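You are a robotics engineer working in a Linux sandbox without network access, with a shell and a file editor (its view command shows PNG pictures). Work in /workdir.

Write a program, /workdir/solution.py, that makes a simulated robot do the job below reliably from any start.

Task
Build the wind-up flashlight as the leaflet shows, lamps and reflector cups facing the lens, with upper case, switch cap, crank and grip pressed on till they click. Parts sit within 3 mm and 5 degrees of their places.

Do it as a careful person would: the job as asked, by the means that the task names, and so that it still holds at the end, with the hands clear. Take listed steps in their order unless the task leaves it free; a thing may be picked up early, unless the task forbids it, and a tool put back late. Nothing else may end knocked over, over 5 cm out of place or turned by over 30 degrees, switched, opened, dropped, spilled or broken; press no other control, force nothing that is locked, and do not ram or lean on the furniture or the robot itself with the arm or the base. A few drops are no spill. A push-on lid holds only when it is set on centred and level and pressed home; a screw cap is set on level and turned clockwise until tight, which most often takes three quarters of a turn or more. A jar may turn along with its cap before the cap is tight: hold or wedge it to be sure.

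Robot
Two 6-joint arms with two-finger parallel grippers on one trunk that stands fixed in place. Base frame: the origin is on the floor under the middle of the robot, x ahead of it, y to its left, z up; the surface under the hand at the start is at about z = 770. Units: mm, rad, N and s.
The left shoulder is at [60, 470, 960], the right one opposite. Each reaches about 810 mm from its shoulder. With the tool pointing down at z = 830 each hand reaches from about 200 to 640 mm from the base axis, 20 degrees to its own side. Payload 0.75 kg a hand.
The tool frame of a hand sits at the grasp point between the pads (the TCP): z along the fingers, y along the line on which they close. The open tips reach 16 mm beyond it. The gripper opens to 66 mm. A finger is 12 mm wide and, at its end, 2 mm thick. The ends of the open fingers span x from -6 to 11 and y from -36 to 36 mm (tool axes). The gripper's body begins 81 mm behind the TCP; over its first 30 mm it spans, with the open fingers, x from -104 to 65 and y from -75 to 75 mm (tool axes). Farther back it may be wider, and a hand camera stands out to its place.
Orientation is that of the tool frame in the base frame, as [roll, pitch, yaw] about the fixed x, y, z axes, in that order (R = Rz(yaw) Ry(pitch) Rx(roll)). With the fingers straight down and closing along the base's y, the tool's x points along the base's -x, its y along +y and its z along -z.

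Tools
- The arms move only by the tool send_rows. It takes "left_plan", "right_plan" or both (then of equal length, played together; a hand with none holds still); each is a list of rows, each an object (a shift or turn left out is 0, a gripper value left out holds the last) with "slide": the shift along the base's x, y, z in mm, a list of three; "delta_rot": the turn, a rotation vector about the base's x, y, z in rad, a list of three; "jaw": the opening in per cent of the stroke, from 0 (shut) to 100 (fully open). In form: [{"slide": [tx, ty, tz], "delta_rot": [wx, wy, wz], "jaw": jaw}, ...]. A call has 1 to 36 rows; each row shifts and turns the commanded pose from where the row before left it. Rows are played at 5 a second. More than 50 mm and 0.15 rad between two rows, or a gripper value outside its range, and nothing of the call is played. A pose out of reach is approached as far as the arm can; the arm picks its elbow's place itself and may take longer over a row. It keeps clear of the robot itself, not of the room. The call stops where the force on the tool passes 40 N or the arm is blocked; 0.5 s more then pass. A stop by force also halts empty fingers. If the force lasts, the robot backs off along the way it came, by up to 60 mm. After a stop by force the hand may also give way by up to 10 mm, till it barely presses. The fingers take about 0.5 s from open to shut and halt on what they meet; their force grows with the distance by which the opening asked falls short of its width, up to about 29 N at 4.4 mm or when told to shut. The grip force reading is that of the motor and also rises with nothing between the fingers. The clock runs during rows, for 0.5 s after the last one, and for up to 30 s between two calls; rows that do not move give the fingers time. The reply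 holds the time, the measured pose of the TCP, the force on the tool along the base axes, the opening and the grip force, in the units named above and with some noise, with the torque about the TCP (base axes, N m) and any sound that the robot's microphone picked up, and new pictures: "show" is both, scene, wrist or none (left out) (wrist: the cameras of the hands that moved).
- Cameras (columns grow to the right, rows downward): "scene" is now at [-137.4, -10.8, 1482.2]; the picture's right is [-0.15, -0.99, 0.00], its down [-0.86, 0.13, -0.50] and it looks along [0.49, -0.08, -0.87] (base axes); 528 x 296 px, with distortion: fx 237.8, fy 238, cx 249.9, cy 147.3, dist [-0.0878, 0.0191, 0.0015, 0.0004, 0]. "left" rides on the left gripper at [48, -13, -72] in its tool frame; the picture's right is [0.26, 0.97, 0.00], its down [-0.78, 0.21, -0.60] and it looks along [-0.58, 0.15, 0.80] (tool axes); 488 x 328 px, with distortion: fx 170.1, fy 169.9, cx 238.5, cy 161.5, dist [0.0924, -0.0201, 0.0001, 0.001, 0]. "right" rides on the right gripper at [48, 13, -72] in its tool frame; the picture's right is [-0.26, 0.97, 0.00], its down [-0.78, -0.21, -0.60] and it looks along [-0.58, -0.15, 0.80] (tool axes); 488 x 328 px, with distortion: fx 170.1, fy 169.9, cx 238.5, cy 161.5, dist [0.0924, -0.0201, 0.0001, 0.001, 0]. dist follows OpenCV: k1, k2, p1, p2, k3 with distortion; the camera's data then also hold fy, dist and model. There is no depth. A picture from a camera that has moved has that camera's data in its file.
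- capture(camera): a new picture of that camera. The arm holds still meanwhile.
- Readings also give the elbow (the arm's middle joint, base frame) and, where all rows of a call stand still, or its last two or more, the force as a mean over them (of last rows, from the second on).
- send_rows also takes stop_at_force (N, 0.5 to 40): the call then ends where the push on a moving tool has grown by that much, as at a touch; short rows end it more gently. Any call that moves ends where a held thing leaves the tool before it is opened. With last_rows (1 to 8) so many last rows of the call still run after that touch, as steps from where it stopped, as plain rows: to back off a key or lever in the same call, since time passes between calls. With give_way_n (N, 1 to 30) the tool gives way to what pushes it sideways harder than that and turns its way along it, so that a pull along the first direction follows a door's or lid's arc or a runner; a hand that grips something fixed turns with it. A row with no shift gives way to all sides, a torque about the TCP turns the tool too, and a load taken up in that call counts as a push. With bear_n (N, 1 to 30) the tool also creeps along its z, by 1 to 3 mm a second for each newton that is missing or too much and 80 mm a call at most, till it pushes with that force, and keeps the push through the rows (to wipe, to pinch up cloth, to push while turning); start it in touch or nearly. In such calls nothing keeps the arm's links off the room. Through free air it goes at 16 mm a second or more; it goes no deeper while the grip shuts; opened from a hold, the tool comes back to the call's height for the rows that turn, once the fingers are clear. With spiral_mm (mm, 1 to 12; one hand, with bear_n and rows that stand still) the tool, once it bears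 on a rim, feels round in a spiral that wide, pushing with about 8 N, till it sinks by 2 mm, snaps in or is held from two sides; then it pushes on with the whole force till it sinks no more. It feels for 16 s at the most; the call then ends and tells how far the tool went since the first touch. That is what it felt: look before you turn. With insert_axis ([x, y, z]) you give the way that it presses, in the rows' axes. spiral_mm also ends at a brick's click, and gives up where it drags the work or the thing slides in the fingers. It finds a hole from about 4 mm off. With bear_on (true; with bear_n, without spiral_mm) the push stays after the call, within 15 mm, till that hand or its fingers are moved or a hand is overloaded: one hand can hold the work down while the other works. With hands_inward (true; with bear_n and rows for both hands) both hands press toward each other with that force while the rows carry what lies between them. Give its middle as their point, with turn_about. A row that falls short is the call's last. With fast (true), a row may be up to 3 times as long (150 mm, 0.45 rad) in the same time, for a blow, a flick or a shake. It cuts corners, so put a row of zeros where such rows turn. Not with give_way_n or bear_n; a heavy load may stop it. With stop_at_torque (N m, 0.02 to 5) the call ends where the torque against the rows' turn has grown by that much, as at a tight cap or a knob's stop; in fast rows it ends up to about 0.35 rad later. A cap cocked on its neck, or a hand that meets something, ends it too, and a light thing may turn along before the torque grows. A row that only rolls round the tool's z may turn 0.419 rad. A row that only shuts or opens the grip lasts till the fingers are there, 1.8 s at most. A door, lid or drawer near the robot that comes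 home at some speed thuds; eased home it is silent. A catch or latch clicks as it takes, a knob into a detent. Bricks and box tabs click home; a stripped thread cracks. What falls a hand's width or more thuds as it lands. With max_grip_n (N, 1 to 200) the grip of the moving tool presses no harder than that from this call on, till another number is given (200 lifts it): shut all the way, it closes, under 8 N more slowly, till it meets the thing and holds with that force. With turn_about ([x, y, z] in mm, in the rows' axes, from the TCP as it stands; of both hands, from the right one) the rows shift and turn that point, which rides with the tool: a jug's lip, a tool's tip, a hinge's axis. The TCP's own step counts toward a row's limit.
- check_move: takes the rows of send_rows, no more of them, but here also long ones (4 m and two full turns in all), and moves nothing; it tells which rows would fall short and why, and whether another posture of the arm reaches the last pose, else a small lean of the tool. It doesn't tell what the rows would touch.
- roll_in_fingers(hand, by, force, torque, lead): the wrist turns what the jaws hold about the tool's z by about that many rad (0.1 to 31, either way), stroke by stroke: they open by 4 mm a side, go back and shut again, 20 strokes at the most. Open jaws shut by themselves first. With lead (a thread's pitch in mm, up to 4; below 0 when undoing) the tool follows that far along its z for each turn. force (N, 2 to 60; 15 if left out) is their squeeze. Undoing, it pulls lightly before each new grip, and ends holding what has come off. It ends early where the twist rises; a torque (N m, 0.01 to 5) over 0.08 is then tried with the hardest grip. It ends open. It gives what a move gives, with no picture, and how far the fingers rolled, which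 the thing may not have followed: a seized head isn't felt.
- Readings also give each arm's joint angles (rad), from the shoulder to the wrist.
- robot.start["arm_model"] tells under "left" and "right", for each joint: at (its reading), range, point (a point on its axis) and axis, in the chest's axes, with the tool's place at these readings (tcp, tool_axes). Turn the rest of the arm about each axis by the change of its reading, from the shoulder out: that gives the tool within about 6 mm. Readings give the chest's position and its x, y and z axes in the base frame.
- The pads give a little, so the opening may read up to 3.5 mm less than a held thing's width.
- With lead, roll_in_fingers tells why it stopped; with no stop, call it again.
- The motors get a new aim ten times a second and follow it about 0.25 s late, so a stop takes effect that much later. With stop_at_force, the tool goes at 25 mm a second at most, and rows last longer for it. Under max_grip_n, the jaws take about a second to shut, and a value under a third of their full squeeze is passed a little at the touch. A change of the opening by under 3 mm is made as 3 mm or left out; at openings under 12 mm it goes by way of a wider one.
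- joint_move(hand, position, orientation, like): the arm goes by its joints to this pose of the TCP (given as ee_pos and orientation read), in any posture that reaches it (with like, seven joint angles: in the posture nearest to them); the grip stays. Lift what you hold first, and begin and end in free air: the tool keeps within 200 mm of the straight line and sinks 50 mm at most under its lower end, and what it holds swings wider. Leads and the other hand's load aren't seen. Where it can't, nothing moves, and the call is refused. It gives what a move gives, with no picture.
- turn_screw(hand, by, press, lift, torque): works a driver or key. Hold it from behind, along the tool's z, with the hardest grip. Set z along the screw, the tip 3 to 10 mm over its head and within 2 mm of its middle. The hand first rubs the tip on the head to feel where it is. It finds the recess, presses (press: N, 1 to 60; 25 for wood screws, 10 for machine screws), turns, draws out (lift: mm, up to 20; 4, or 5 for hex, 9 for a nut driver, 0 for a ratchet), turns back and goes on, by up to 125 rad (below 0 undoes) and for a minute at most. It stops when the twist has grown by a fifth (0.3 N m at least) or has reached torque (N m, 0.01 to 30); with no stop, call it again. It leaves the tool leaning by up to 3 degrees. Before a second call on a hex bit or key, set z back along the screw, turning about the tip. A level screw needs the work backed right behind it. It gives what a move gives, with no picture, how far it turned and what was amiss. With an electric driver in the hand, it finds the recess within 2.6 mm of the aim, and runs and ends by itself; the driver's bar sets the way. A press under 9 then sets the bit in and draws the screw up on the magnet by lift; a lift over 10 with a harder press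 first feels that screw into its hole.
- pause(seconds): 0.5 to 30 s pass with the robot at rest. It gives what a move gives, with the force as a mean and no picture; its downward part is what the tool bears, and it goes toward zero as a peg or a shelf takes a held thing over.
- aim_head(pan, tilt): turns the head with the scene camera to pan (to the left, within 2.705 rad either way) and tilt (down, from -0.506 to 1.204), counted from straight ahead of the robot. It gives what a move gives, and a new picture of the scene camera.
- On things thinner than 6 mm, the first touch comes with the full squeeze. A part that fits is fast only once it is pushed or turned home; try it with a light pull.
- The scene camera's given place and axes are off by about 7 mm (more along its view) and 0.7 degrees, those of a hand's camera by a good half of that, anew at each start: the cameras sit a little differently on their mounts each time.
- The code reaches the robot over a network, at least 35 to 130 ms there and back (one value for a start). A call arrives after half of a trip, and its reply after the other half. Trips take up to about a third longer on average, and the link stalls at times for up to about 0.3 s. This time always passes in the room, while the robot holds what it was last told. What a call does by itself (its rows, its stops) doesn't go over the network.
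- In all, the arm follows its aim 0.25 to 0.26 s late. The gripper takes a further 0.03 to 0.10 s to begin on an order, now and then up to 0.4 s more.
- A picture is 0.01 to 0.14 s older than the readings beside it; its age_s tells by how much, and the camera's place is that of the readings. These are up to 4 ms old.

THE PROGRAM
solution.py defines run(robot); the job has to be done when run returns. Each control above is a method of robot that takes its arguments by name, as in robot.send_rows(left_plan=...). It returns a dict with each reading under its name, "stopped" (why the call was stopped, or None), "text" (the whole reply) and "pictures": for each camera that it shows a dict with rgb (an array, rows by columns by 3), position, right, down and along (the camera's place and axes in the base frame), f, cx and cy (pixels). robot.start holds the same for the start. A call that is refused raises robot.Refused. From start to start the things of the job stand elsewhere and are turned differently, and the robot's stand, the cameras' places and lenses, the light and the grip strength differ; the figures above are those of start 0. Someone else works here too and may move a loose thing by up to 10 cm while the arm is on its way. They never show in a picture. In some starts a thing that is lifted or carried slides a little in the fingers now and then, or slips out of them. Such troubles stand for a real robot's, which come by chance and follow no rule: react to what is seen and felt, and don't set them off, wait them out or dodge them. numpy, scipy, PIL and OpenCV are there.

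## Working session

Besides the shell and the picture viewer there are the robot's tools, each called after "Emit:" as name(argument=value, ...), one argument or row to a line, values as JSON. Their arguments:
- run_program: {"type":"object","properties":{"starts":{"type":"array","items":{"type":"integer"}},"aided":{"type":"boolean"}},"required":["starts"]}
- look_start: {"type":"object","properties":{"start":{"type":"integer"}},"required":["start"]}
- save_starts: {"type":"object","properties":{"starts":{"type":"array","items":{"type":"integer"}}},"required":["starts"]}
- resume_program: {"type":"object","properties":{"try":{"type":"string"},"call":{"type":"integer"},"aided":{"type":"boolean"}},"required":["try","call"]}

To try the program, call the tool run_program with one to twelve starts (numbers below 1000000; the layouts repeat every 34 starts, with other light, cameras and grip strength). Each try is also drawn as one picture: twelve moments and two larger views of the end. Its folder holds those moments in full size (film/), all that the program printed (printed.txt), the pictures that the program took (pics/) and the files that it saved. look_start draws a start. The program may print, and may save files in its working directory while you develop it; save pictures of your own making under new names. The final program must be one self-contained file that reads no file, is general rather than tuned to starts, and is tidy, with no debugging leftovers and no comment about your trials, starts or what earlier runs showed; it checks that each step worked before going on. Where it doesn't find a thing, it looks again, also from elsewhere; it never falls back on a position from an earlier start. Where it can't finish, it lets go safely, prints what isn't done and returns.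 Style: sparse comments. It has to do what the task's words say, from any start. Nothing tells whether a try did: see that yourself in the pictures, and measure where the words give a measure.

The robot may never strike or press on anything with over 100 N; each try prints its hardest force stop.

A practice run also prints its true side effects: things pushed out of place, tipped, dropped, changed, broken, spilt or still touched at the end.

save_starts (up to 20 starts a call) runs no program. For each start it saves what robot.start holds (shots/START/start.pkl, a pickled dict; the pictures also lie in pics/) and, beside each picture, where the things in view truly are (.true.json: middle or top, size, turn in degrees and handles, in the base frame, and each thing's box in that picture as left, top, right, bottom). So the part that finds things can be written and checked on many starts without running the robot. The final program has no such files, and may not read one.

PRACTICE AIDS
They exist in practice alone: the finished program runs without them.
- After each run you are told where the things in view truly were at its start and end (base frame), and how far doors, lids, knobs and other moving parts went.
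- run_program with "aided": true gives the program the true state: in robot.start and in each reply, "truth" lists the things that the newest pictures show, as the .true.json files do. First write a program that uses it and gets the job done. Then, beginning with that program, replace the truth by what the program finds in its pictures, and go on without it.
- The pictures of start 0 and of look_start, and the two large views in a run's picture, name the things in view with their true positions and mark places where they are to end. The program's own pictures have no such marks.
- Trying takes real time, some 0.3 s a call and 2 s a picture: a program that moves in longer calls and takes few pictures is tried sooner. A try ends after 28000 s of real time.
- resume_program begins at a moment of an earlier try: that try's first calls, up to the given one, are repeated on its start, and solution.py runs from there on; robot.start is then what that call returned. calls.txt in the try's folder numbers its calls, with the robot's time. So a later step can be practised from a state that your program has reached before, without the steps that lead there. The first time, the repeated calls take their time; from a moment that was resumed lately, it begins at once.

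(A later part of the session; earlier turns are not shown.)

```bash
cd /workdir; cat src/c_view.py src/d_models.py
```

```text
# ---------------------------------------------------------------- pictures and model fitting

# For each stuff: its two log colour ratios, their spread, and its range of log brightness against the mat's.
LOOKS = {TABLE: (0.07, -0.14, 0.06, -2.2, -0.1), MAT: (-0.22, 0.14, 0.055, -1.4, 0.3), WOOD: (0.2, -0.43, 0.08, -1.5, 0.5),
         ORANGE: (0.58, -0.85, 0.13, -1.5, 0.5), STEEL: (-0.03, 0.0, 0.16, -2.0, 0.7), BRASS: (0.18, -0.65, 0.15, -1.7, 0.5),
         GREEN: (-0.56, -0.48, 0.12, -1.8, 0.3), WHITE: (0.02, -0.08, 0.08, -0.7, 0.8), YELLOW: (0.1, -0.95, 0.15, -1.2, 0.6),
         RED: (0.92, -0.15, 0.12, -1.5, 0.4), CYAN: (-0.7, 0.2, 0.1, -1.3, 0.6), BLACK: (0.0, -0.03, 0.06, -2.6, 0.0),
         GREY: (0.01, -0.04, 0.06, -1.0, 0.7), GLASS: (-0.1, 0.02, 0.12, -0.9, 0.5), HOLE: (0.0, 0.0, 0.3, -3.0, 0.3),
         FINGER: (0.03, -0.09, 0.07, -2.6, -0.5), MIRROR: (-0.08, 0.0, 0.3, -2.5, 0.8)}
MAT_TONE = np.array([5.15, *LOOKS[MAT][:2]])


def tone(rgb):
    """Log brightness and two log colour ratios; shadows change only the first."""
    rgb = np.asarray(rgb, np.float32) + 12
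    v = np.log(rgb)
    return np.stack([np.log((rgb[..., 0] + rgb[..., 1] + rgb[..., 2]) / 3), v[..., 0] - v[..., 1], v[..., 2] - v[..., 1]], -1)


def likeness(tones, stuff):
    """From 0 to 1: how well tones suit a stuff, in any shade and somewhat paler or deeper."""
    u, v, width, dark, bright = LOOKS[stuff]
    light = tones[..., 0] - float(MAT_TONE[0])
    depth = np.clip((tones[..., 1] * u + tones[..., 2] * v) / (u * u + v * v + 1e-6), 0.6, 1.35)
    off = ((tones[..., 1] - depth * u) ** 2 + (tones[..., 2] - depth * v) ** 2) / width ** 2
    return np.exp(-0.5 * (off + ((light - np.clip(light, dark, bright)) / 0.2) ** 2))


def white_balance(picture):
    """Gains that bring the blue mat, which must be in the picture, to its usual colour."""
    tones = tone(cv2.blur(np.asarray(picture['rgb']), (3, 3)))
    blue = tones[(tones[..., 2] - tones[..., 1] > 0.16) & (tones[..., 1] < -0.08) & (tones[..., 2] > -0.08)]
    if len(blue) < 500:
        return None
    lit = blue[blue[:, 0] >= np.median(blue[:, 0])]
    off = MAT_TONE - np.median(lit, 0)
    return np.exp(1.08 * (np.array([off[1], 0, off[2]]) + off[0] - (off[1] + off[2]) / 3))


class View:
    """A picture without lens distortion. pose: the camera in the room; bodies: what rides with it."""
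    ZOOM = 2
    maps = {}

    def __init__(self, picture, gains=1.0):
        rgb = np.asarray(picture['rgb'], np.uint8)
        self.h, self.w = rgb.shape[:2]
        self.f = float(picture['f'])
        self.c = np.array([picture['cx'], picture['cy']]) - 0.5
        key = (self.f, *self.c, self.h, self.w)
        if key not in self.maps:
            K = np.array([[self.f, 0, self.c[0]], [0, picture.get('fy', self.f), self.c[1]], [0, 0, 1]])
            ideal = np.array([[self.f, 0, self.c[0]], [0, self.f, self.c[1]], [0, 0, 1 / self.ZOOM]]) * self.ZOOM
            mx, my = cv2.initUndistortRectifyMap(K, np.array(picture.get('dist', np.zeros(5)), float), None, ideal,
                                                 (self.w * self.ZOOM, self.h * self.ZOOM), cv2.CV_32FC1)
            inside = (mx > 1) & (mx < self.w - 2) & (my > 1) & (my < self.h - 2)
            self.maps[key] = mx, my, inside[::self.ZOOM, ::self.ZOOM]
        mx, my, self.inside = self.maps[key]
        self.fine = cv2.remap(rgb, mx, my, cv2.INTER_CUBIC, borderMode=cv2.BORDER_REPLICATE)
        self.gains = np.float32(gains)
        self.tones = tone(self.fine[::self.ZOOM, ::self.ZOOM] * self.gains)
        self.likenesses, self.slopes = {}, None
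        axes = Rotation.from_matrix(np.array([picture[k] for k in ('right', 'down', 'along')]).T).as_matrix()
        self.pose = frame(axes, picture['position'])
        self.bodies = []

    def pixel(self, P):
        return P[..., :2] / np.maximum(P[..., 2:], 1e-3) * self.f + self.c

    def see(self, X):
        return self.pixel(apply(inv(self.pose), X))

    def rays(self, uv):
        uv = np.asarray(uv, float)
        return np.concatenate([(uv - self.c) / self.f, np.ones(uv.shape[:-1] + (1,))], -1)

    def on_plane(self, uv, z):
        d = self.rays(uv) @ self.pose[:3, :3].T
        return self.pose[:3, 3] + d * (z - self.pose[2, 3]) / np.minimum(d[..., 2:], -1e-3)

    def shows(self, uv):
        i = np.clip(np.rint(uv), 0, [self.w - 1, self.h - 1]).astype(int)
        return self.inside[i[..., 1], i[..., 0]] & (np.abs(i - uv).max(-1) < 1)

    def sample(self, uv):
        m = (np.asarray(uv) * self.ZOOM).astype(np.float32)
        return cv2.remap(self.fine, m, None, cv2.INTER_LINEAR, borderMode=cv2.BORDER_REPLICATE) * self.gains

    def like(self, stuff):
        if stuff not in self.likenesses:
            tones = cv2.GaussianBlur(self.tones, (3, 3), 0.6)
            glare = np.clip((self.fine[::self.ZOOM, ::self.ZOOM, :2].min(-1) - 215.0) / 30, 0, 0.9) * (stuff in (YELLOW, WHITE))
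            self.likenesses[stuff] = np.maximum(likeness(tones, stuff), glare).astype(np.float16)
        return self.likenesses[stuff]

    def suits(self, stuff, uv):
        """The likeness at pixels uv, each row of them to its own stuff."""
        x, y = (np.clip(np.rint(uv[..., k]), 0, n - 1).astype(int) for k, n in enumerate((self.w, self.h)))
        result = np.ones(x.shape, np.float32)
        for s in set(stuff) - {VOID}:
            result[stuff == s] = self.like(s)[y[stuff == s], x[stuff == s]]
        return result


class Outline:
    """The edge points of a shape at pose T that a view shows, with the stuff on their two sides."""

    def __init__(self, view, shape, T, others=()):
        to_cam = inv(view.pose)
        C = to_cam @ T
        X, tangent = shape.edges(inv(C)[:3, 3])
        P = apply(C, X)
        index = np.flatnonzero((P[:, 2] > 20) & view.shows(view.pixel(P)))
        P, tangent = P[index], tangent[index] @ C[:3, :3].T
        uv = view.pixel(P)
        run = tangent[:, :2] - P[:, :2] / P[:, 2:] * tangent[:, 2:]
        normal = unit(run) @ [[0, 1], [-1, 0]]
        bodies = [(shape, C)] + [(s, to_cam @ S) for s, S in others] + view.bodies
        sides = np.array([-0.12, 0.12])[:, None, None] * normal + uv
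        depth, facing, stuff, owner = (a.reshape((2, len(uv)) + a.shape[1:])
                                       for a in cast(bodies, view.rays(sides.reshape(-1, 2))))
        on = (np.abs(depth - P[:, 2]) < 0.018 * P[:, 2]) & (owner == 0)
        step = np.abs(depth[0] - depth[1]) > 0.02 * P[:, 2]
        real = (stuff[0] != stuff[1]) | step | ((facing[0] * facing[1]).sum(-1) < 0.7)
        keep = on.any(0) & real & (depth.min(0) > 0.982 * P[:, 2]) & (np.linalg.norm(run, axis=1) > 0.25)
        flip = ~on[0]
        normal[flip] *= -1
        stuff = np.where(flip, stuff[::-1], stuff)
        self.view = view
        self.index, self.uv, self.normal = index[keep], uv[keep], normal[keep]
        self.X = X[self.index]
        self.inner, self.outer = stuff[:, keep]
        self.border = self.inner != self.outer
        self.length = (np.linalg.norm(run, axis=1) * view.f / P[:, 2])[keep]
        if view.bodies and len(self.uv):
            near = self.uv + np.array([-2.0, 2.0])[:, None, None] * self.normal
            depth, _, stuff, _ = cast(view.bodies, view.rays(near.reshape(-1, 2)))
            hidden = (stuff == FINGER).reshape(2, -1) & (depth.reshape(2, -1) < P[keep, 2] + 3)
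            self.only(~hidden.any(0) | (self.inner == FINGER))

    def only(self, keep):
        for k in ('index', 'uv', 'normal', 'X', 'inner', 'outer', 'border', 'length'):
            setattr(self, k, getattr(self, k)[keep])
        return self

    def agreement(self, uv):
        """How well the colours beside places uv (a row for each point) suit the point's two sides."""
        out = 1.5 * self.normal[:, None]
        inner, outer = self.view.suits(self.inner, uv - out), self.view.suits(self.outer, uv + out)
        return (0.2 + 0.8 * inner) * (0.35 + 0.65 * outer)

    def search(self, uv, reach):
        """Where the picture's edges lie along the normals from uv: offsets, and strengths from 0 to 1."""
        t = np.arange(-reach - 2, reach + 2.01, 0.5)
        line = uv[:, None] + t[:, None] * self.normal[:, None]
        aside = (self.normal @ [[0, 1], [-1, 0]])[:, None] * 0.9
        rgb = sum(self.view.sample(line + s * aside) for s in (-1, 0, 1)) / 3
        change = tone(rgb)
        change = change[:, 3:] - change[:, :-3]
        colour = np.where(self.border, 2.5, 1.0)[:, None]
        power = np.sqrt(change[..., 0] ** 2 + colour ** 2 * (change[..., 1:] ** 2).sum(-1))
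        sharp = np.linalg.norm(rgb[:, 3:] - rgb[:, :-3], axis=-1)
        t = (t[3:] + t[:-3])[1:-1] / 2
        mid = sharp[:, 1:-1]
        peak = (mid >= sharp[:, :-2]) & (mid > sharp[:, 2:])
        power = np.maximum(power[:, 1:-1], np.maximum(power[:, 2:], power[:, :-2]))
        strength = np.where(peak, power ** 2 / (power ** 2 + 0.15 ** 2), 0)
        strength = strength * self.agreement(uv[:, None] + t[:, None] * self.normal[:, None])
        merit = strength * np.sqrt(power) * np.exp(-0.5 * (t / (0.6 * reach + 0.3)) ** 2)
        k = merit.argmax(1)
        i = np.arange(len(k))
        a, b, c = sharp[i, k], sharp[i, k + 1], sharp[i, k + 2]
        return t[k] + 0.25 * np.clip((c - a) / (2 * b - a - c + 1e-6), -1, 1), strength[i, k]


def spread(shift_mm, turn_deg, axes=None):
    """The information matrix of a pose that is known to these sigmas, along the given axes."""
    sigma = np.r_[np.ones(3) * shift_mm, np.ones(3) * turn_deg * DEG]
    A = np.kron(np.eye(2), np.eye(3) if axes is None else axes)
    return A @ np.diag(sigma ** -2.0) @ A.T


def about(info, point):
    """Information on a pose about a point, told about an origin from which the point lies so."""
    lever = np.eye(6)
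    lever[:3, 3:] = np.cross(np.eye(3), point).T
    return lever.T @ info @ lever


def edge_rows(outline, T):
    """Pixel places of an outline's points for the pose T, and their change along the normals with a nudge."""
    view = outline.view
    W = apply(T, outline.X)
    P = apply(inv(view.pose), W)
    n = outline.normal
    g = np.c_[n, -(n * P[:, :2]).sum(1) / P[:, 2]] * view.f / P[:, 2:] @ view.pose[:3, :3].T
    return view.pixel(P), np.c_[g, np.cross(W - T[:3, 3], g)]


class Fit:
    """Refines the pose of a shape so that its edges lie on those in the views, where bright things bloom a little."""

    def __init__(self, views, shape, T, info, others=(), reaches=(5, 3, 2, 1.5), prior=None, trust=0.3, bloom=0.4):
        prior = T if prior is None else prior
        self.info, self.score, self.support, self.count = info, 0.0, 0.0, 0
        drawn, outlines = None, []
        for reach in reaches:
            if drawn is None or norm(gap(T, drawn) * [1, 1, 1, 25, 25, 25]) > 1.0:
                drawn = T
                outlines = [o for o in (Outline(v, shape, T, others) for v in views) if len(o.uv) > 3]
            if not outlines:
                break
            rows, offsets, strengths = [], [], []
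            for o in outlines:
                uv, J = edge_rows(o, T)
                offset, strength = o.search(uv, reach)
                rows.append(J)
                offsets.append(offset)
                strengths.append(strength)
            J, offset, strength = np.vstack(rows), np.concatenate(offsets), np.concatenate(strengths)
            worth = np.concatenate([np.where(o.border, 1.0, 0.4) * np.minimum(o.length, 1.5) for o in outlines])
            J = np.c_[J, np.concatenate([o.border for o in outlines])]
            known = block_diag(info, bloom ** -2.0)
            x, away = np.zeros(7), np.r_[gap(T, prior), 0]
            for width in np.array([1.0, 0.6, 0.4, 0.3, 0.25]) * reach:
                w = trust * worth * strength / (1 + ((offset - J @ x) / width) ** 2) ** 2 / (0.35 + 0.25 * reach) ** 2
                H = known + J.T @ (w[:, None] * J)
                x = np.linalg.solve(H, J.T @ (w * offset) - known @ away)
            self.info, self.bloom = H[:6, :6] - np.outer(H[6, :6], H[6, :6]) / H[6, 6], x[6]
            T = nudge(T, x[:6])
            self.miss = offset - J @ x
            self.hits = strength * np.exp(-0.5 * (self.miss / 0.6) ** 2)
            self.count, self.score = float(worth.sum()), float(worth @ self.hits / worth.sum())
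        if self.count and outlines:
            sides = np.concatenate([8 * k + 4 * (o.outer == HOLE) + 4 * (o.inner == HOLE) * (o.outer != HOLE) + (o.normal > 0) @ [1, 2] for k, o in enumerate(outlines)])
            weight = np.bincount(sides, worth)
            rates = (np.bincount(sides, worth * self.hits) + 0.5 * self.score + 1e-6) / (weight + 0.5)
            self.support = float(np.exp(np.average(np.log(rates), weights=np.sqrt(weight))))
        self.T, self.outlines = T, outlines
        self.sigma = np.sqrt(np.diag(np.linalg.inv(self.info)))


def slide(outline, radius, step=1.5, count=1):
    """The best shifts of an outline across its picture, as (score, shift in pixels)."""
    view = outline.view
    if view.slopes is None:
        t = cv2.GaussianBlur(view.tones, (0, 0), 0.8) * np.float32([1, 2.5, 2.5])
        gx, gy = (cv2.Sobel(t, -1, 1 - k, k, scale=0.25) for k in (0, 1))
        xx, xy, yy = ((a * b).sum(-1) for a, b in ((gx, gx), (gx, gy), (gy, gy)))
        turns = [(np.float32(np.cos(a)), np.float32(np.sin(a))) for a in np.arange(8) * np.pi / 8]
        power = np.sqrt(np.abs([xx * c * c + 2 * xy * c * s + yy * s * s for c, s in turns]))
        power = np.maximum(power - 0.5 * np.roll(power, 4, 0), 0)
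        view.slopes = (power / (power + 0.15) * view.inside).astype(np.float16)
    outline = copy(outline).only(np.linspace(0, len(outline.uv) - 1, min(len(outline.uv), 150)).astype(int))
    bins = np.rint(np.arctan2(outline.normal[:, 1], outline.normal[:, 0]) * 8 / np.pi).astype(int) % 8
    t = np.arange(-radius, radius + 0.01, step)
    uv = (outline.uv[:, None] + np.stack(np.meshgrid(t, t), -1).reshape(-1, 2)).astype(np.float32)
    x, y = (np.clip(np.rint(uv[..., k]), 0, n - 1).astype(int) for k, n in enumerate((view.w, view.h)))
    worth = np.where(outline.border, 1.0, 0.3)
    score = (worth / worth.sum()) @ (view.slopes[bins[:, None], y, x] * outline.agreement(uv))
    score = score.reshape(len(t), len(t)).astype(np.float32)
    peaks = np.argwhere(score >= cv2.dilate(score, np.ones((3, 3))))
    best = sorted(peaks, key=lambda p: -score[p[0], p[1]])[:count]
    return [(float(score[i, j]), np.array([t[j], t[i]])) for i, j in best]


def hunt(views, shape, T, info, others=(), tries=1, prior=None):
    """A fit from a rough pose: it starts from several likely poses, each slid to where it suits a view best."""
    doubt = np.linalg.inv(info)
    draws = np.random.default_rng(0).multivariate_normal(np.zeros(6), doubt, tries)
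    draws[0] = 0
    starts = []
    for k, x in enumerate(draws):
        S = nudge(T, x)
        outline = Outline(views[k % len(views)], shape, S, others)
        if len(outline.uv) < 8:
            continue
        middle = apply(S, outline.X.mean(0))
        to_cam = inv(outline.view.pose)
        P = apply(to_cam, middle)
        H = np.c_[np.eye(2), -P[:2] / P[2]] * outline.view.f / P[2] @ to_cam[:3, :3]
        H = H @ np.c_[np.eye(3), np.cross(np.eye(3), middle - S[:3, 3]).T]
        blur = H @ doubt @ H.T
        radius = np.clip(3 * np.sqrt(np.linalg.eigvalsh(blur)[-1]), 3, 60)
        centre = -H @ x
        outline.uv = outline.uv + centre
        score, d = slide(outline, radius, max(1.5, radius / 16))[0]
        starts.append((score, nudge(S, doubt @ H.T @ np.linalg.solve(blur, d + centre))))
    starts = [S for _, S in sorted(starts, key=lambda s: -s[0])[:(tries + 3) // 4]] or [T]
    fits = [Fit(views, shape, S, info, others, (6, 4, 3, 2, 1.5), T if prior is None else prior) for S in starts]
    return max(fits, key=lambda f: f.score)


# ---------------------------------------------------------------- the hand and the bench

def fingers(width):
    sections = [(16, -4.4, 5.3, 0, 1.5), (-6, -12.4, 9.4, 2.2, 11.9), (-40, -24.9, 17.5, 5.6, 23.1),
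                (-44, -25, 24, 6, 25), (-70, -25, 27, 8, 28)]
    return [dict(stuff=FINGER, corners=np.array([[s[1 + i], side * (width / 2 + s[3 + j]), s[0]]
                                                 for s in pair for j in (0, 1) for i in (0, 1)]))
            for pair in zip(sections, sections[1:]) for side in (-1, 1)]


def skin(pieces, step):
    """Points all over the faces of blocks."""
    points = []
    for a, b, c, d in np.array([p['corners'] for p in pieces])[:, BLOCK_FACES].reshape(-1, 4, 3):
        u, v = (np.linspace(0, 1, int(max(norm(e), norm(f)) / step) + 2) for e, f in ((b - a, c - d), (d - a, c - b)))
        u, v = (w.reshape(-1, 1) for w in np.meshgrid(u, v))
        points.append((a + u * (b - a)) * (1 - v) + (d + u * (c - d)) * v)
    return np.unique(np.vstack(points).round(1), axis=0)


TIPS = np.vstack([skin(fingers(0)[1:2], 4.0), skin(fingers(0)[3:8:2], 18.0)])
BODY = skin([box((-30, 40), (-62, 62), (-70, -112), VOID), box((20, 65), (-30, 30), (-70, -112), VOID),
             box((-104, 0), (-24, 24), (-108, -152), VOID), box((-35, 35), (-35, 35), (-112, -230), VOID)], 32.0)


def finger_points(width):
    one = TIPS + [0, width / 2, 0]
    return np.vstack([one, one * [1, -1, 1]])


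# The bench has its origin under the middle of the lower case, on the mat; x points to the lens.
MAT_X, MAT_Y, MAT_THICK, TABLE_EDGE, TABLE_Z = (-279.5, 279.5), (-170, 49.5), 9.0, -190.0, 770.0
FLOOR, WALL = 3.5, 19.7
POSTS = [(-32, 17.1, 24.2), (-8, 21.8, 28.7), (18.1, 26.3, 33.1)]
HOLDERS = 135, 195


def lower_case():
    pieces = [box((-75, 75), (-28, 28), (0, FLOOR), ORANGE), box((-75, -72), (-28, 28), (0, WALL), ORANGE),
              rod(14.2, (FLOOR, 8.3), ORANGE, (-52, 0), 12.4)]
    for s in (-1, 1):
        pieces += [box((-75, 75), (s * 28, s * 25), (0, WALL), ORANGE), rod(9.5, (FLOOR, 8.3), ORANGE, (34.1, s * 15.2), 7.9)]
        pieces += [box(x, (s * 20.7, s * 27), (FLOOR, 17.6), ORANGE) for x in ((46.3, 48.3), (52.3, 54.3), (67.3, 69.2), (73.2, 75))]
    for x, shoulder_z, top in POSTS:
        pieces += [rod(3.5, (FLOOR, shoulder_z), ORANGE, (x, 0)), rod(1.3, (shoulder_z, top), STEEL, (x, 0))]
    return pieces


def fixtures():
    pieces = [box(MAT_X, MAT_Y, (-MAT_THICK, 0), MAT), box((138.5, 146.5), (-122, -98), (0, 7.8), WOOD)]
    for s in (-1, 1):
        pieces += [box((s * 75.9, s * 83.8), (-36.8, 36.8), (0, 6.3), WOOD)]
        pieces += [box((s * 20, s * 83.8), (t * 28.9, t * 36.8), (0, 6.3), WOOD) for t in (-1, 1)]
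        pieces += [box((x + s * 1.9, x + s * 7), (-20, 20), (0, 8.5), WOOD) for x in HOLDERS]
    return pieces


FIXTURES, BENCH = Shape(fixtures(), 3.0), Shape(fixtures() + lower_case(), 3.0)
TABLE_TOP = Shape([box((-900, 900), (-300, 600), (-40, -MAT_THICK), TABLE)], 1000)
I4 = np.eye(4)
BATTERY_BOX = Shape([box((-48, 48), (-38, 38), (-MAT_THICK, 35), VOID)], 1000)
KEEP_OUT = [(BATTERY_BOX, frame(rot(EZ * 9 * DEG), (205, 138, 0))), (BATTERY_BOX, frame(rot(EZ * -5 * DEG), (350, 122, 0))),
            (Shape([box((-535, -376), (-178, -102), (-MAT_THICK, 48), VOID)], 1000), I4)]


# ---------------------------------------------------------------- the parts

def hold(at, width, cost=0.0, across=EY, pitch=(-60, 60), depth=3):
    """A family of grasps round a point: the fingers close along across and come in at any pitch about it."""
    poses = []
    for a in np.arange(pitch[0], pitch[1] + 1, 7.5) * DEG:
        z = rot(unit(across) * a) @ -(EY if across[2] else EZ)
        for y in unit(across), -unit(across):
            R = np.c_[np.cross(y, z), y, z]
            poses.append((frame(R, at - R @ (PAD - EZ * depth)), width, cost))
    return poses


class Kind:
    """A sort of part, with its origin under its middle as built and x toward the lens.

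    entry: how far above its seat it begins to engage; give: how far its seat yields to a push;
    aside: how far toward the lens it keeps on the way down, to pass its neighbour;
    ups: what points up when it rests on a flat top; flips: axes of half turns that make no difference;
    wrong: the axis of a half turn that looks much the same but is wrong; plain: the support of a sure fit."""

    def __init__(self, colour, pieces, holds, entry, ups, spins=False, flips=(), wrong=None, clicks=False, give=0.0, aside=0.0):
        self.colour, self.entry, self.spins, self.wrong, self.clicks, self.give = colour, entry, spins, wrong, clicks, give
        self.shape, self.ups, self.aside = Shape(pieces, 1.5), unit(ups), aside * EX
        self.plain = {MIRROR: 0.32, STEEL: 0.21, GREY: 0.24, WHITE: 0.26, GLASS: 0.33, BLACK: 0.18}.get(colour, 0.15)
        low, high = self.shape.points.min(0), self.shape.points.max(0)
        self.middle, self.size = (low + high) / 2, high - low
        self.radius = np.linalg.norm(self.shape.points - self.middle, axis=1).max()
        self.top = EZ * (100 - self.shape.cast(np.array([0, 2.0, 100]), -EZ[None])[0][0])
        flips = [I4] + [self.half_turn(axis) for axis in flips]
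        self.turns = np.array([F @ turn(EZ * a) for F in flips for a in np.arange(0, 360, 10 if spins else 360) * DEG])
        holds = [h for h in sum(holds, []) if self.shape.distance(apply(h[0], finger_points(h[1] + 3))).min() > 1.2]
        self.grasps, self.widths, self.costs = (np.array([h[k] for h in holds]) for k in range(3))

    def half_turn(self, axis):
        return shift(*self.middle) @ turn(axis * np.pi) @ shift(*-self.middle)


def gear(colour, radius, hub, height):
    pieces = [rod(radius, (0, 3.3), colour, bore=1.6), rod(hub, (3.3, height), colour, bore=1.6 * (colour != RED))]
    holds = [hold((0, 0, z), 2 * hub, cost) for z, cost in ((min(height - 4.5, 13), 0), (height - 2, 0.7))]
    holds.append(hold((0, 0, 1.6), 2 * radius, 3, pitch=(-180, 175)))
    return Kind(colour, pieces, holds, 7.5, [EZ, -EZ, (3.3 - height, 0, hub - radius)], spins=True, aside=2.5)


def plate(colour, half, pieces, **more):
    holds = [hold((0, 0, z), 48, cost, pitch=(-90, 90)) for z, cost in ((25, 0.6), (28, 1.0))]
    holds += [hold((0, y, z), 2 * half, cost + abs(y) / 30, EX, (-67.5, 67.5)) for y in (-14, 0, 14) for z, cost in ((24, 0), (28, 0.5))]
    holds.append(hold((0, 0, 15.5), 31, 1.0, EZ, ANY))
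    pieces = [box((-half, half), (-24, 24), (0, 31), colour)] + pieces
    return Kind(colour, pieces, holds, 16.5, [EZ, EX, -EX, EY], **more)


def peg(colour, pieces, width, heights, entry, **more):
    holds = [hold((0, 0, z), width, cost, pitch=pitch) for z, cost, pitch in heights]
    return Kind(colour, pieces, holds, entry, [EZ, EX, -EZ], spins=True, **more)


PAD = np.array([0.45, 0, 16])
LAMPS, SIDEWAYS = (-15, 0, 15), np.c_[EY, EZ, EX]
ABOVE, BELOW, ANY = (-90, 90), (90, 270), (-180, 175)
DYNAMO = Kind(STEEL, [rod(12, (0, 13), STEEL), rod(4.3, (13, 24), BRASS)],
              [hold((0, 0, 10), 24, 0, pitch=ANY), hold((0, 0, 12), 24, 0.6), hold((0, 0, 18.5), 8.6, 0.5), hold((0, 0, 21), 8.6, 1)],
              5.1, [EZ, EX], spins=True)
CELL = peg(GREEN, [rod(7.5, (0, 21), GREEN)], 15, [(15, 0, ABOVE), (17.5, 0.4, ABOVE), (20, 1.2, ABOVE)], 5.1, flips=[EY])
BOARD = plate(GREEN, 1.5, [box((1.5, 1.7), (y - 3.3, y + 3.3), (12.2, 18.8), YELLOW) for y in LAMPS], flips=[EX], wrong=EZ)
LENS = plate(GLASS, 1.5, [], flips=[EX, EY, EZ], aside=3)
REFLECTOR = plate(MIRROR, 6, [rod(r, (s * 6, s * 6.05), HOLE, (y, 15.5), axes=SIDEWAYS)
                             for y in LAMPS for s, r in ((-1, 2.9), (1, 7))], flips=[EX], wrong=EZ, aside=3)
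LOWER_CASE = Kind(ORANGE, lower_case(), [], 0, [EZ])
UPPER_CASE = Kind(BLACK, [box((-75, 75), (-28, 28), (16.2, 19.2), BLACK), box((-75, -72), (-28, 28), (0, 18.2), BLACK),
                          rod(6.25, (19.2, 19.25), HOLE, (18, 0)), rod(2, (19.2, 25.5), STEEL, (52, 0))]
                  + [box((-75, 75), (s * 28, s * 25), (0, 18.2), BLACK) for s in (-1, 1)],
                  [hold((x, 0, 11), 56, (x / 35) ** 2) for x in (-40, -20, 0, 20, 40)], 16, [EZ, -EZ], wrong=EZ, clicks=True)
CAP = peg(CYAN, [rod(7, (0, 9), CYAN), rod(2.8, (-0.05, 0), HOLE)], 14,
          [(5.5, 0, ABOVE), (7.5, 0.4, ABOVE), (3.5, 0, BELOW), (1.5, 0.4, BELOW)], 6.2, wrong=EX, clicks=True)
GRIP = peg(BLACK, [rod(7.3, (0, 15.7), BLACK), rod(5.8, (15.7, 18), BLACK)], 14.6,
           [(9.5, 0, ANY), (12, 0.3, ABOVE)], 8.6, wrong=EX, clicks=True, give=3.0)
CRANK = Kind(GREY, [rod(8.8, (0, 14.4), GREY, bore=4.9), rod(8.8, (12.4, 14.4), GREY),
                    box((-57.6, -6), (-4.3, 4.3), (7.8, 13.4), GREY), rod(2, (13.4, 22), STEEL, (-52.5, 0))],
             [hold((0, 0, 9), 17.6, abs(a) / 60, rot(EZ * a * DEG) @ EY, ANY) for a in (-35, -18, 0, 18, 35)]
             + [hold((-52.5, 0.4 * s, 18.6), 4, 2, EX, sorted((45 * s, 53 * s)), 0) for s in (-1, 1)]
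             + [hold((0, 0, 1), 17.6, 2, EX, BELOW), hold((-20, 0, 10.6), 5.6, 0.3, EZ, ANY)],
             9, [(0.16, 0, 1), (0.078, 1, 0), (0.078, -1, 0), (-0.127, 0, -1)], clicks=True)

# The leaflet's steps: each part, and its place on the part that bears it. The crank's weight tips the drive gear
# on its pin, so its arm is set over the switch cap, which keeps that tilt under 5 degrees.
STEPS = [('dynamo', DYNAMO, 'lower case', shift(-52, 0, FLOOR)),
         ('first cell', CELL, 'lower case', shift(34.1, 15.2, FLOOR)),
         ('second cell', CELL, 'lower case', shift(34.1, -15.2, FLOOR)),
         ('small gear', gear(WHITE, 15.8, 5.8, 18), 'lower case', shift(-32, 0, 17.1)),
         ('middle gear', gear(YELLOW, 17.8, 5.8, 14), 'lower case', shift(-8, 0, 21.8)),
         ('drive gear', gear(RED, 19.6, 4.5, 25.5), 'lower case', shift(18.1, 0, 26.3)),
         ('lamp board', BOARD, 'lower case', shift(50.3, 0, FLOOR)),
         ('reflector', REFLECTOR, 'lower case', shift(60.8, 0, FLOOR)),
         ('lens', LENS, 'lower case', shift(71.25, 0, FLOOR)),
         ('upper case', UPPER_CASE, 'lower case', shift(0, 0, 20)),
         ('switch cap', CAP, 'upper case', shift(52, 0, 19.3)),
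         ('crank', CRANK, 'drive gear', shift(0, 0, 17) @ turn(EZ * np.pi)),
         ('grip', GRIP, 'crank', shift(-52.5, 0, 13.7))]
EASIEST_TO_TELL = ['upper case', 'drive gear', 'middle gear', 'first cell', 'second cell', 'switch cap', 'small gear',
                   'lamp board', 'crank', 'grip', 'dynamo', 'lens', 'reflector']
```

```bash
cd /workdir; cat src/e_kinematics.py src/f_arm.py
```

```text
# ---------------------------------------------------------------- kinematics

JOINTS = [0, 1, 3, 4, 5, 6]
LOWEST = np.array([-3.05, -1.81, 0.035, -3.05, -1.83, -3.05])
HIGHEST = np.array([3.05, 1.22, 3.10, 3.05, 2.19, 3.05])
ELBOW, FOREARM, HAND = np.array([59.6, 0, 300]), 300.0, 199.8
UPPER, KINK = norm(ELBOW), np.arctan2(ELBOW[0], ELBOW[2])
DOWN, MAT_LEVER = np.diag([-1.0, 1, -1]), 250.0


def shoulder(side):
    return np.array([60.0, -470 * side, 960])


def chain(side, q):
    """The frames of the six joints and of the tool, and the Jacobian. side: 1 right, -1 left."""
    axes = [EZ * side, EY, EY, EZ * side, EY, EZ * side]
    T, frames = shift(*shoulder(side)), []
    for axis, a, link in zip(axes, q, (0, ELBOW, 0, EZ * FOREARM, 0, EZ * HAND)):
        frames.append(T @ turn(axis * a))
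        T = frames[-1] @ frame(None, link)
    frames = np.array(frames + [T])
    axes = np.einsum('nij,nj->ni', frames[:6, :3, :3], axes)
    return frames, np.c_[np.cross(axes, T[:3, 3] - frames[:6, :3, 3]), axes].T


def forward(side, q):
    """The tool's pose for one or many sets of joint angles."""
    a = np.reshape(q, (-1, 6)) * [side, 1, 1, side, 1, side]
    upper = Rotation.from_euler('ZY', a[:, :2])
    fore = upper * Rotation.from_euler('Y', a[:, 2:3])
    hand = fore * Rotation.from_euler('ZYZ', a[:, 3:])
    T = np.tile(np.eye(4), (len(a), 1, 1))
    T[:, :3, :3] = hand.as_matrix()
    T[:, :3, 3] = shoulder(side) + upper.apply(ELBOW) + fore.apply(EZ * FOREARM) + hand.apply(EZ * HAND)
    return T.reshape(np.shape(q)[:-1] + (4, 4))


def backward(side, T):
    """Joint angles for one or many tool poses, and the distances from the shoulder to the wrist."""
    R = T[..., :3, :3]
    w = T[..., :3, 3] - HAND * R[..., 2] - shoulder(side)
    waist, out, far = np.arctan2(w[..., 1], w[..., 0]), np.hypot(w[..., 0], w[..., 1]), np.linalg.norm(w, axis=-1)
    span, line = np.minimum(far, 600), np.arctan2(out, w[..., 2])
    a, b = (line + s * np.arccos(np.clip((near ** 2 + span ** 2 - other ** 2) / (2 * near * span), -1, 1))
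            for s, near, other in ((-1, UPPER, FOREARM), (1, FOREARM, UPPER)))
    c, s, cb, sb = np.cos(waist), np.sin(waist), np.cos(b), np.sin(b)
    M = np.moveaxis(np.array([[c * cb, s * cb, -sb], [-s, c, 0 * c], [c * sb, s * sb, cb]]), (0, 1), (-2, -1)) @ R
    q = [side * waist, a - KINK, b - a + KINK, side * np.arctan2(M[..., 1, 2], M[..., 0, 2]),
         np.arccos(np.clip(M[..., 2, 2], -1, 1)), side * np.arctan2(M[..., 2, 1], -M[..., 2, 0])]
    return np.stack(q, -1), far


def read_joints(name, reply):
    """The coarse joint readings, refined by the finer reading of the tool's place."""
    side = 1 if name == 'right' else -1
    q = np.array(reply[name + '_joint angles'])[JOINTS]
    frames, J = chain(side, q)
    T = frame(Rotation.from_euler('xyz', reply[name + '_orientation']).as_matrix(), reply[name + '_ee_pos'])
    w = np.repeat([0.07, 0.0012], 3) ** -2.0
    return q + np.linalg.solve(J.T @ (w[:, None] * J) + np.eye(6) / 0.0005 ** 2, J.T @ (w * gap(T, frames[6])))


class Calibration:
    """What the readings of one arm miss, learnt from its pictures of the bench by a Kalman filter."""
    OFFSET, LOCAL, FLANGE, BASE = slice(0, 6), slice(6, 12), slice(12, 18), slice(18, 21)
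    SIGMA = np.r_[0.02, 0.015, 0.015, [0.035] * 3, [0.001] * 3, [0.002] * 3, [0.5] * 3, [0.004] * 3, 12, 12, 1]

    def __init__(self, side):
        self.side, self.error, self.doubt = side, np.zeros(21), np.diag(self.SIGMA ** 2)
        self.error[self.FLANGE][:3] = 3.4, 0, -1.0
        self.last, self.room = None, I4

    def flange(self):
        return nudge(np.eye(4), self.error[self.FLANGE])

    def tool(self, q, about=None):
        """The true pose of the tool over the bench at readings q; with about, also how that point moves with the errors."""
        e = self.error
        frames, J = chain(self.side, q + e[self.OFFSET] + e[self.LOCAL])
        T = self.room @ shift(*e[self.BASE]) @ frames[6] @ self.flange()
        if about is None:
            return T
        H = np.c_[J, J, np.kron(np.eye(2), frames[6, :3, :3]), np.eye(6, 3)]
        H[:3] += np.cross(H[3:].T, apply(inv(self.room), about) - frames[6, :3, 3] - e[self.BASE]).T
        return T, np.kron(np.eye(2), self.room[:3, :3]) @ H

    def rough_joints(self, T):
        q, far = backward(self.side, shift(*-self.error[self.BASE]) @ inv(self.room) @ T @ inv(self.flange()))
        return q - self.error[self.OFFSET], far

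    def joints(self, T):
        q = self.rough_joints(T)[0]
        for _ in range(3):
            q = q + wrap(self.rough_joints(T)[0] - self.rough_joints(self.tool(q))[0])
        return q

    def loosen(self, mm):
        """Allows for the mat, which lies loose, having been pushed and turned by about so much."""
        lever = inv(self.room)[:3, 3] - shoulder(self.side) - self.error[self.BASE]
        ways = np.zeros((21, 3))
        ways[self.BASE] = np.c_[EX, EY, np.cross(lever, EZ) / MAT_LEVER]
        ways[0, 2] = self.side / MAT_LEVER
        self.doubt = self.doubt + mm ** 2 * ways @ ways.T

    def expect(self, q, about):
        """The tool's pose at q and its covariance about a point. Local errors fade as the joints move."""
        if self.last is not None:
            keep = np.ones(21)
            keep[self.LOCAL] = np.exp(-np.abs(q - self.last) / 0.3 - norm(q - self.last) / 0.8 - 0.02)
            self.error *= keep
            self.doubt = self.doubt * np.outer(keep, keep) + np.diag((1 - keep ** 2) * self.SIGMA ** 2)
        self.last = q
        T, H = self.tool(q, about)
        return T, H @ self.doubt @ H.T + np.diag([0.15] * 3 + [0.001] * 3) ** 2

    def learn(self, q, about, T, doubt):
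        """Takes in the tool's pose T at q with its covariance, as found by a fit that began with expect()."""
        for turn_no in range(2):
            guess, H = self.tool(q, about)
            if not turn_no:
                before = H @ self.doubt @ H.T + np.diag([0.15] * 3 + [0.001] * 3) ** 2
                gain = self.doubt @ H.T @ np.linalg.inv(before)
            lever = shift(*apply(inv(T), about))
            self.error = self.error + gain @ gap(T @ lever, guess @ lever)
        self.doubt = self.doubt - gain @ (before - doubt) @ gain.T


# ---------------------------------------------------------------- one arm

class Trouble(Exception):
    """A step that did not work."""


class Slack:
    """How far each joint's command leads it within its friction band, tracked by a particle filter."""
    BAND = np.array([3, 14, 8, 3, 4, 3]) * 1e-3

    def __init__(self, n=400):
        self.random = np.random.default_rng(1)
        self.band = self.BAND[:, None] * np.exp(0.3 * self.random.normal(size=(6, n)))
        self.forget()

    def forget(self):
        self.lead = self.band * self.random.uniform(-1, 1, self.band.shape)

    def follow(self, orders, moved, seconds, noise, free):
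        """Updates the particles after a run of orders. When the tool is not free, the lead beyond the band is a push."""
        shape = self.band.shape
        orders = orders[..., None] + np.zeros(shape)
        orders[-1] += noise @ self.random.normal(size=(noise.shape[1], shape[1]))
        held, lead = self.lead, self.lead + orders.sum(0)
        if not free:
            self.lead = lead - moved[:, None]
            return
        for order in orders:
            held = np.clip(held + order, -self.band, self.band)
        held *= np.exp(-seconds / 17)
        off = (lead - held - moved[:, None]) / (0.0006 + 0.05 * np.abs(moved[:, None]))
        weight = np.cumsum((1 + off ** 2 / 4) ** -2.5, 1)
        picks = np.array([np.searchsorted(w, (np.arange(shape[1]) + 0.5) / shape[1] * w[-1]) for w in weight])
        self.lead = np.take_along_axis(held, picks, 1)
        usual = self.BAND[:, None]
        band = np.take_along_axis(self.band, picks, 1)
        self.band = usual * (band / usual) ** 0.995 * np.exp(0.025 * self.random.normal(size=shape))

    def best_shift(self, to_joints, to_miss, miss):
        """The shift of the command that is likeliest to remove a miss."""
        band, lead = self.band[:, ::8], self.lead[:, ::8]
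        best = np.linalg.solve(to_miss @ to_joints, miss)
        for width in 5.0, 2.5, 1.2, 0.6, 0.3, 0.15:
            shifts = best + width * np.r_[np.zeros((1, 3)), self.random.normal(size=(150, 3))]
            ahead = lead + (shifts @ to_joints.T)[..., None]
            gain = to_miss @ (ahead - 0.95 * np.clip(ahead, -band, band))
            cost = ((gain.mean(2) - miss) ** 2 + 0.4 * gain.var(2)).sum(1) + 0.004 * (shifts ** 2).sum(1)
            best = shifts[cost.argmin()]
        return best


def straight(start, end):
    """Poses along a straight move that slows down at its end."""
    d = gap(end, start)
    size = max(norm(d[:3]) / 12, norm(d[3:]) / 0.08)
    n = int(size) + 2 if size > 0.05 else 0
    return [nudge(start, d * (1 - (1 - (k + 1) / n) ** 1.6)) for k in range(n)]


class Arm:
    STIFFNESS, TOUCH = np.array([43, 265, 227, 10, 37, 10]) * 1e3, 5.5

    def __init__(self, robot, name):
        self.robot, self.name, self.side = robot, name, 1 if name == 'right' else -1
        self.calibration, self.slack = Calibration(self.side), Slack()
        self.gains, self.snaps = np.ones(3), 0
        self.read(robot.start)
        self.mount = inv(forward(self.side, self.q) @ self.calibration.flange()) @ View(robot.start['pictures'][name]).pose

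    def read(self, reply):
        self.reply, self.time = reply, reply['time']
        self.q = read_joints(self.name, reply)
        self.width, self.force = reply[self.name + '_width'], reply[self.name + '_contact_force'][2]
        self.snaps += any(line.startswith('heard') and 'snap' in line for line in reply['text'].splitlines())

    @property
    def pose(self):
        return self.calibration.tool(self.q)

    def sag(self, q):
        return chain(self.side, q)[1][2] * [0, 4.2e-5, 2.5e-5, 0, 0, 0]

    def aim(self, aims, **options):
        """Moves the joints' commands from the first of aims through the others."""
        poses = [forward(self.side, q + self.sag(q)) for q in aims]
        return self.send(list(map(gap, poses[1:], poses)), np.diff(aims, axis=0), **options)

    def send(self, steps, orders=np.zeros((1, 6)), jaw=None, free=True, jaw_step=0, **options):
        """Plays steps (shift and turn) that change the joints' commands by orders."""
        rows = []
        for k, d in enumerate(steps):
            n = int(max(norm(d[:3]) / 48, norm(d[3:]) / 0.145)) + 1
            rows += [dict(slide=(d[:3] / n).tolist(), delta_rot=(d[3:] / n).tolist()) for _ in range(n)]
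            if k == jaw_step and jaw is not None:
                rows[-n]['jaw'] = float(np.clip(jaw / 0.66, 0, 100))
        q, then = self.q, self.time
        for k in range(0, len(rows), 36):
            try:
                self.read(self.robot.send_rows(**{self.name + '_plan': rows[k:k + 36]}, **options))
            except self.robot.Refused as refusal:
                raise Trouble(refusal)
            stopped = self.reply['stopped']
            if stopped or 'out of reach' in self.reply['text'] or 'bear_n' in options:
                self.slack.forget()
                if 'bear_n' in options or 'now the measured one' in (stopped or ''):
                    self.slack.lead -= 0.6 * self.sag(self.q)[:, None]
                if stopped and free:
                    raise Trouble(stopped)
                return
        rough = np.linalg.pinv(chain(self.side, self.q)[1])[:, 3:] * 0.004 * np.any(np.array(steps)[:, 3:])
        noise = np.c_[np.eye(6) * 0.0005 * np.any(steps), rough]
        free = free and (len(rows) > 3 or abs(self.force) < self.TOUCH)
        self.slack.follow(orders, self.q - q, min(self.time - then - 0.2 * len(rows), 20), noise, free)

    def follow(self, path, **options):
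        """Goes along joint angles, taking up the slack wherever a joint turns round."""
        path = np.vstack([self.q, path])
        band, leads = self.slack.band.mean(1), [self.slack.lead.mean(1)]
        for step in np.diff(path, axis=0):
            leads.append(np.clip(leads[-1] + 6 * step, -0.9 * band, 0.9 * band))
        self.aim(path + leads, **options)

    def to_joints(self):
        return np.linalg.pinv(chain(self.side, self.q + self.slack.lead.mean(1))[1])[:, :3]

    def slide(self, shifts, **options):
        """Pure shifts of the command; they are carried out more finely than turns."""
        return self.send([np.r_[d, 0, 0, 0] for d in shifts], shifts @ self.to_joints().T, **options)

    def line(self, T, **options):
        self.follow([self.calibration.joints(S) for S in straight(self.pose, T) or [T]], **options)

    def step(self, point, goal, **options):
        """One fine step that brings a point of the tool to a goal."""
        here = apply(self.pose, point)
        W = np.diag([1, 1, 0.5])
        J = self.calibration.tool(self.q, here)[1][:3, :6]
        d = self.slack.best_shift(self.to_joints(), W @ J, W @ (goal - here))
        return self.slide([0.75 * d, 0.25 * d] if norm(d) > 3 else [d], **options)

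    def settle(self, point, goal, tolerance=0.4, tries=6):
        for _ in range(tries):
            if norm((goal - apply(self.pose, point)) * [1, 1, 0.4]) < tolerance or self.force > self.TOUCH + 1:
                return
            self.step(point, goal)
        if norm((goal - apply(self.pose, point)) * [1, 1, 0.4]) > 3.5:
            raise Trouble('the hand does not get there')

    def lower(self, point, goal, depth, guided=-np.inf, force=TOUCH):
        """Lowers a point of the tool over a goal until it is down to depth or bears with a force; returns its height.

        Below the height guided, it is left to the seat to steer."""
        before = np.inf
        for _ in range(22):
            here = apply(self.pose, point)
            height = here[2] - goal[2]
            if height < depth + 0.4 or self.force > force + 4 * (before - height > 1):
                break
            before = height
            self.step(point, np.r_[(here if height < guided else goal)[:2], goal[2] + max(height - 2.4, depth - 0.6)])
        return apply(self.pose, point)[2] - goal[2]

    def ease(self):
        for _ in range(4):
            if self.force > self.TOUCH - 1:
                self.slide([EZ * min(0.6 * self.force - 1.5, 3)], free=False)

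    def rise(self, height):
        start = apply(self.pose, PAD)
        for z in np.linspace(0, 1, int(height / 5) + 2)[1:] ** 1.3 * height:
            self.step(PAD, start + EZ * z)

    def travel(self, T, lift, jaw=None):
        """A move by the joints, raised wherever lift(pose) asks for it."""
        joints, tool = self.calibration.joints, self.calibration.tool
        start, end = (shift(z=lift(S)) @ S for S in (self.pose, T))
        q0, q1 = joints(start), joints(end)
        poses = [tool(q0 + (q1 - q0) * t) for t in np.linspace(0, 1, 13)]
        n = int(sum(max(norm(d[:3]) / 30, norm(d[3:]) / 0.1) for d in map(gap, poses[1:], poses))) + 3
        t = np.arange(1, n) / n
        poses = [tool(q0 + (q1 - q0) * k) for k in 0.35 * t + 0.65 * t * t * (3 - 2 * t)]
        lifts = np.array([lift(S) for S in poses])
        poses = [shift(z=(lifts - 8 * np.abs(np.arange(n - 1) - k)).max()) @ S for k, S in enumerate(poses)]
        up = straight(self.pose, start)
        self.follow([joints(S) for S in up + poses + [end] + straight(end, T)], jaw=jaw, jaw_step=len(up))

    def bear(self, point, force):
        """Loads the joints so that a point of the tool, which is in touch, pushes down with a force."""
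        upward = self.calibration.tool(self.q, apply(self.pose, point))[1][2, :6]
        load = -upward * np.clip(force - self.force, -20, 6) / self.STIFFNESS
        self.aim(self.q + self.slack.lead.mean(1) + np.outer([0, 0.33, 0.67, 1, 1, 1], load), free=False)

    def push(self, point, limit, floor):
        """Pushes down ever harder, up to a snap, a force or a height, and lets up again; whether it snapped."""
        snaps = self.snaps
        for force in np.minimum(np.arange(8, limit + 8, 3.5), limit):
            self.bear(point, force)
            if self.snaps > snaps or self.reply['stopped'] or apply(self.pose, point)[2] < floor:
                break
        for _ in range(5):
            if self.force > 7:
                self.bear(point, self.force / 2 + 1)
        return self.snaps > snaps

    def feel_round(self, radius):
        self.send(np.zeros((2, 6)), free=False, bear_n=4, spiral_mm=radius, insert_axis=[0, 0, -1])

    def grip(self, width):
        self.send(np.zeros((3, 6)), jaw=width, free=width > 0)

    def shot(self, free=True):
        self.send(np.zeros((1, 6)), show='wrist', free=free)
        return self.reply['pictures'][self.name], self.q, self.width

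    def view(self, picture, q, width):
        view = View(picture, self.gains)
        view.pose = self.calibration.tool(q) @ self.mount
        view.bodies = [(Shape(fingers(width), 50), inv(self.mount))]
        return view

    def find_fingers(self, shots):
        """Colour gains and the camera's true place on the hand, from shots with open fingers."""
        pictures, q, _ = zip(*shots)
        self.gains = np.median([g for g in map(white_balance, pictures) if g is not None], 0)
        given = [inv(forward(self.side, a)) @ View(p).pose for p, a in zip(pictures, q)]
        view = View({**pictures[0], 'rgb': np.mean([p['rgb'] for p in pictures], 0)}, self.gains)
        view.pose = inv(self.calibration.flange()) @ nudge(given[0], np.mean([gap(T, given[0]) for T in given], 0))
        fit = hunt([view], Shape(fingers(self.width)[:4]), np.eye(4), spread(3.5, 0.5), tries=24)
        self.mount = inv(fit.T) @ view.pose
        return fit.score
```

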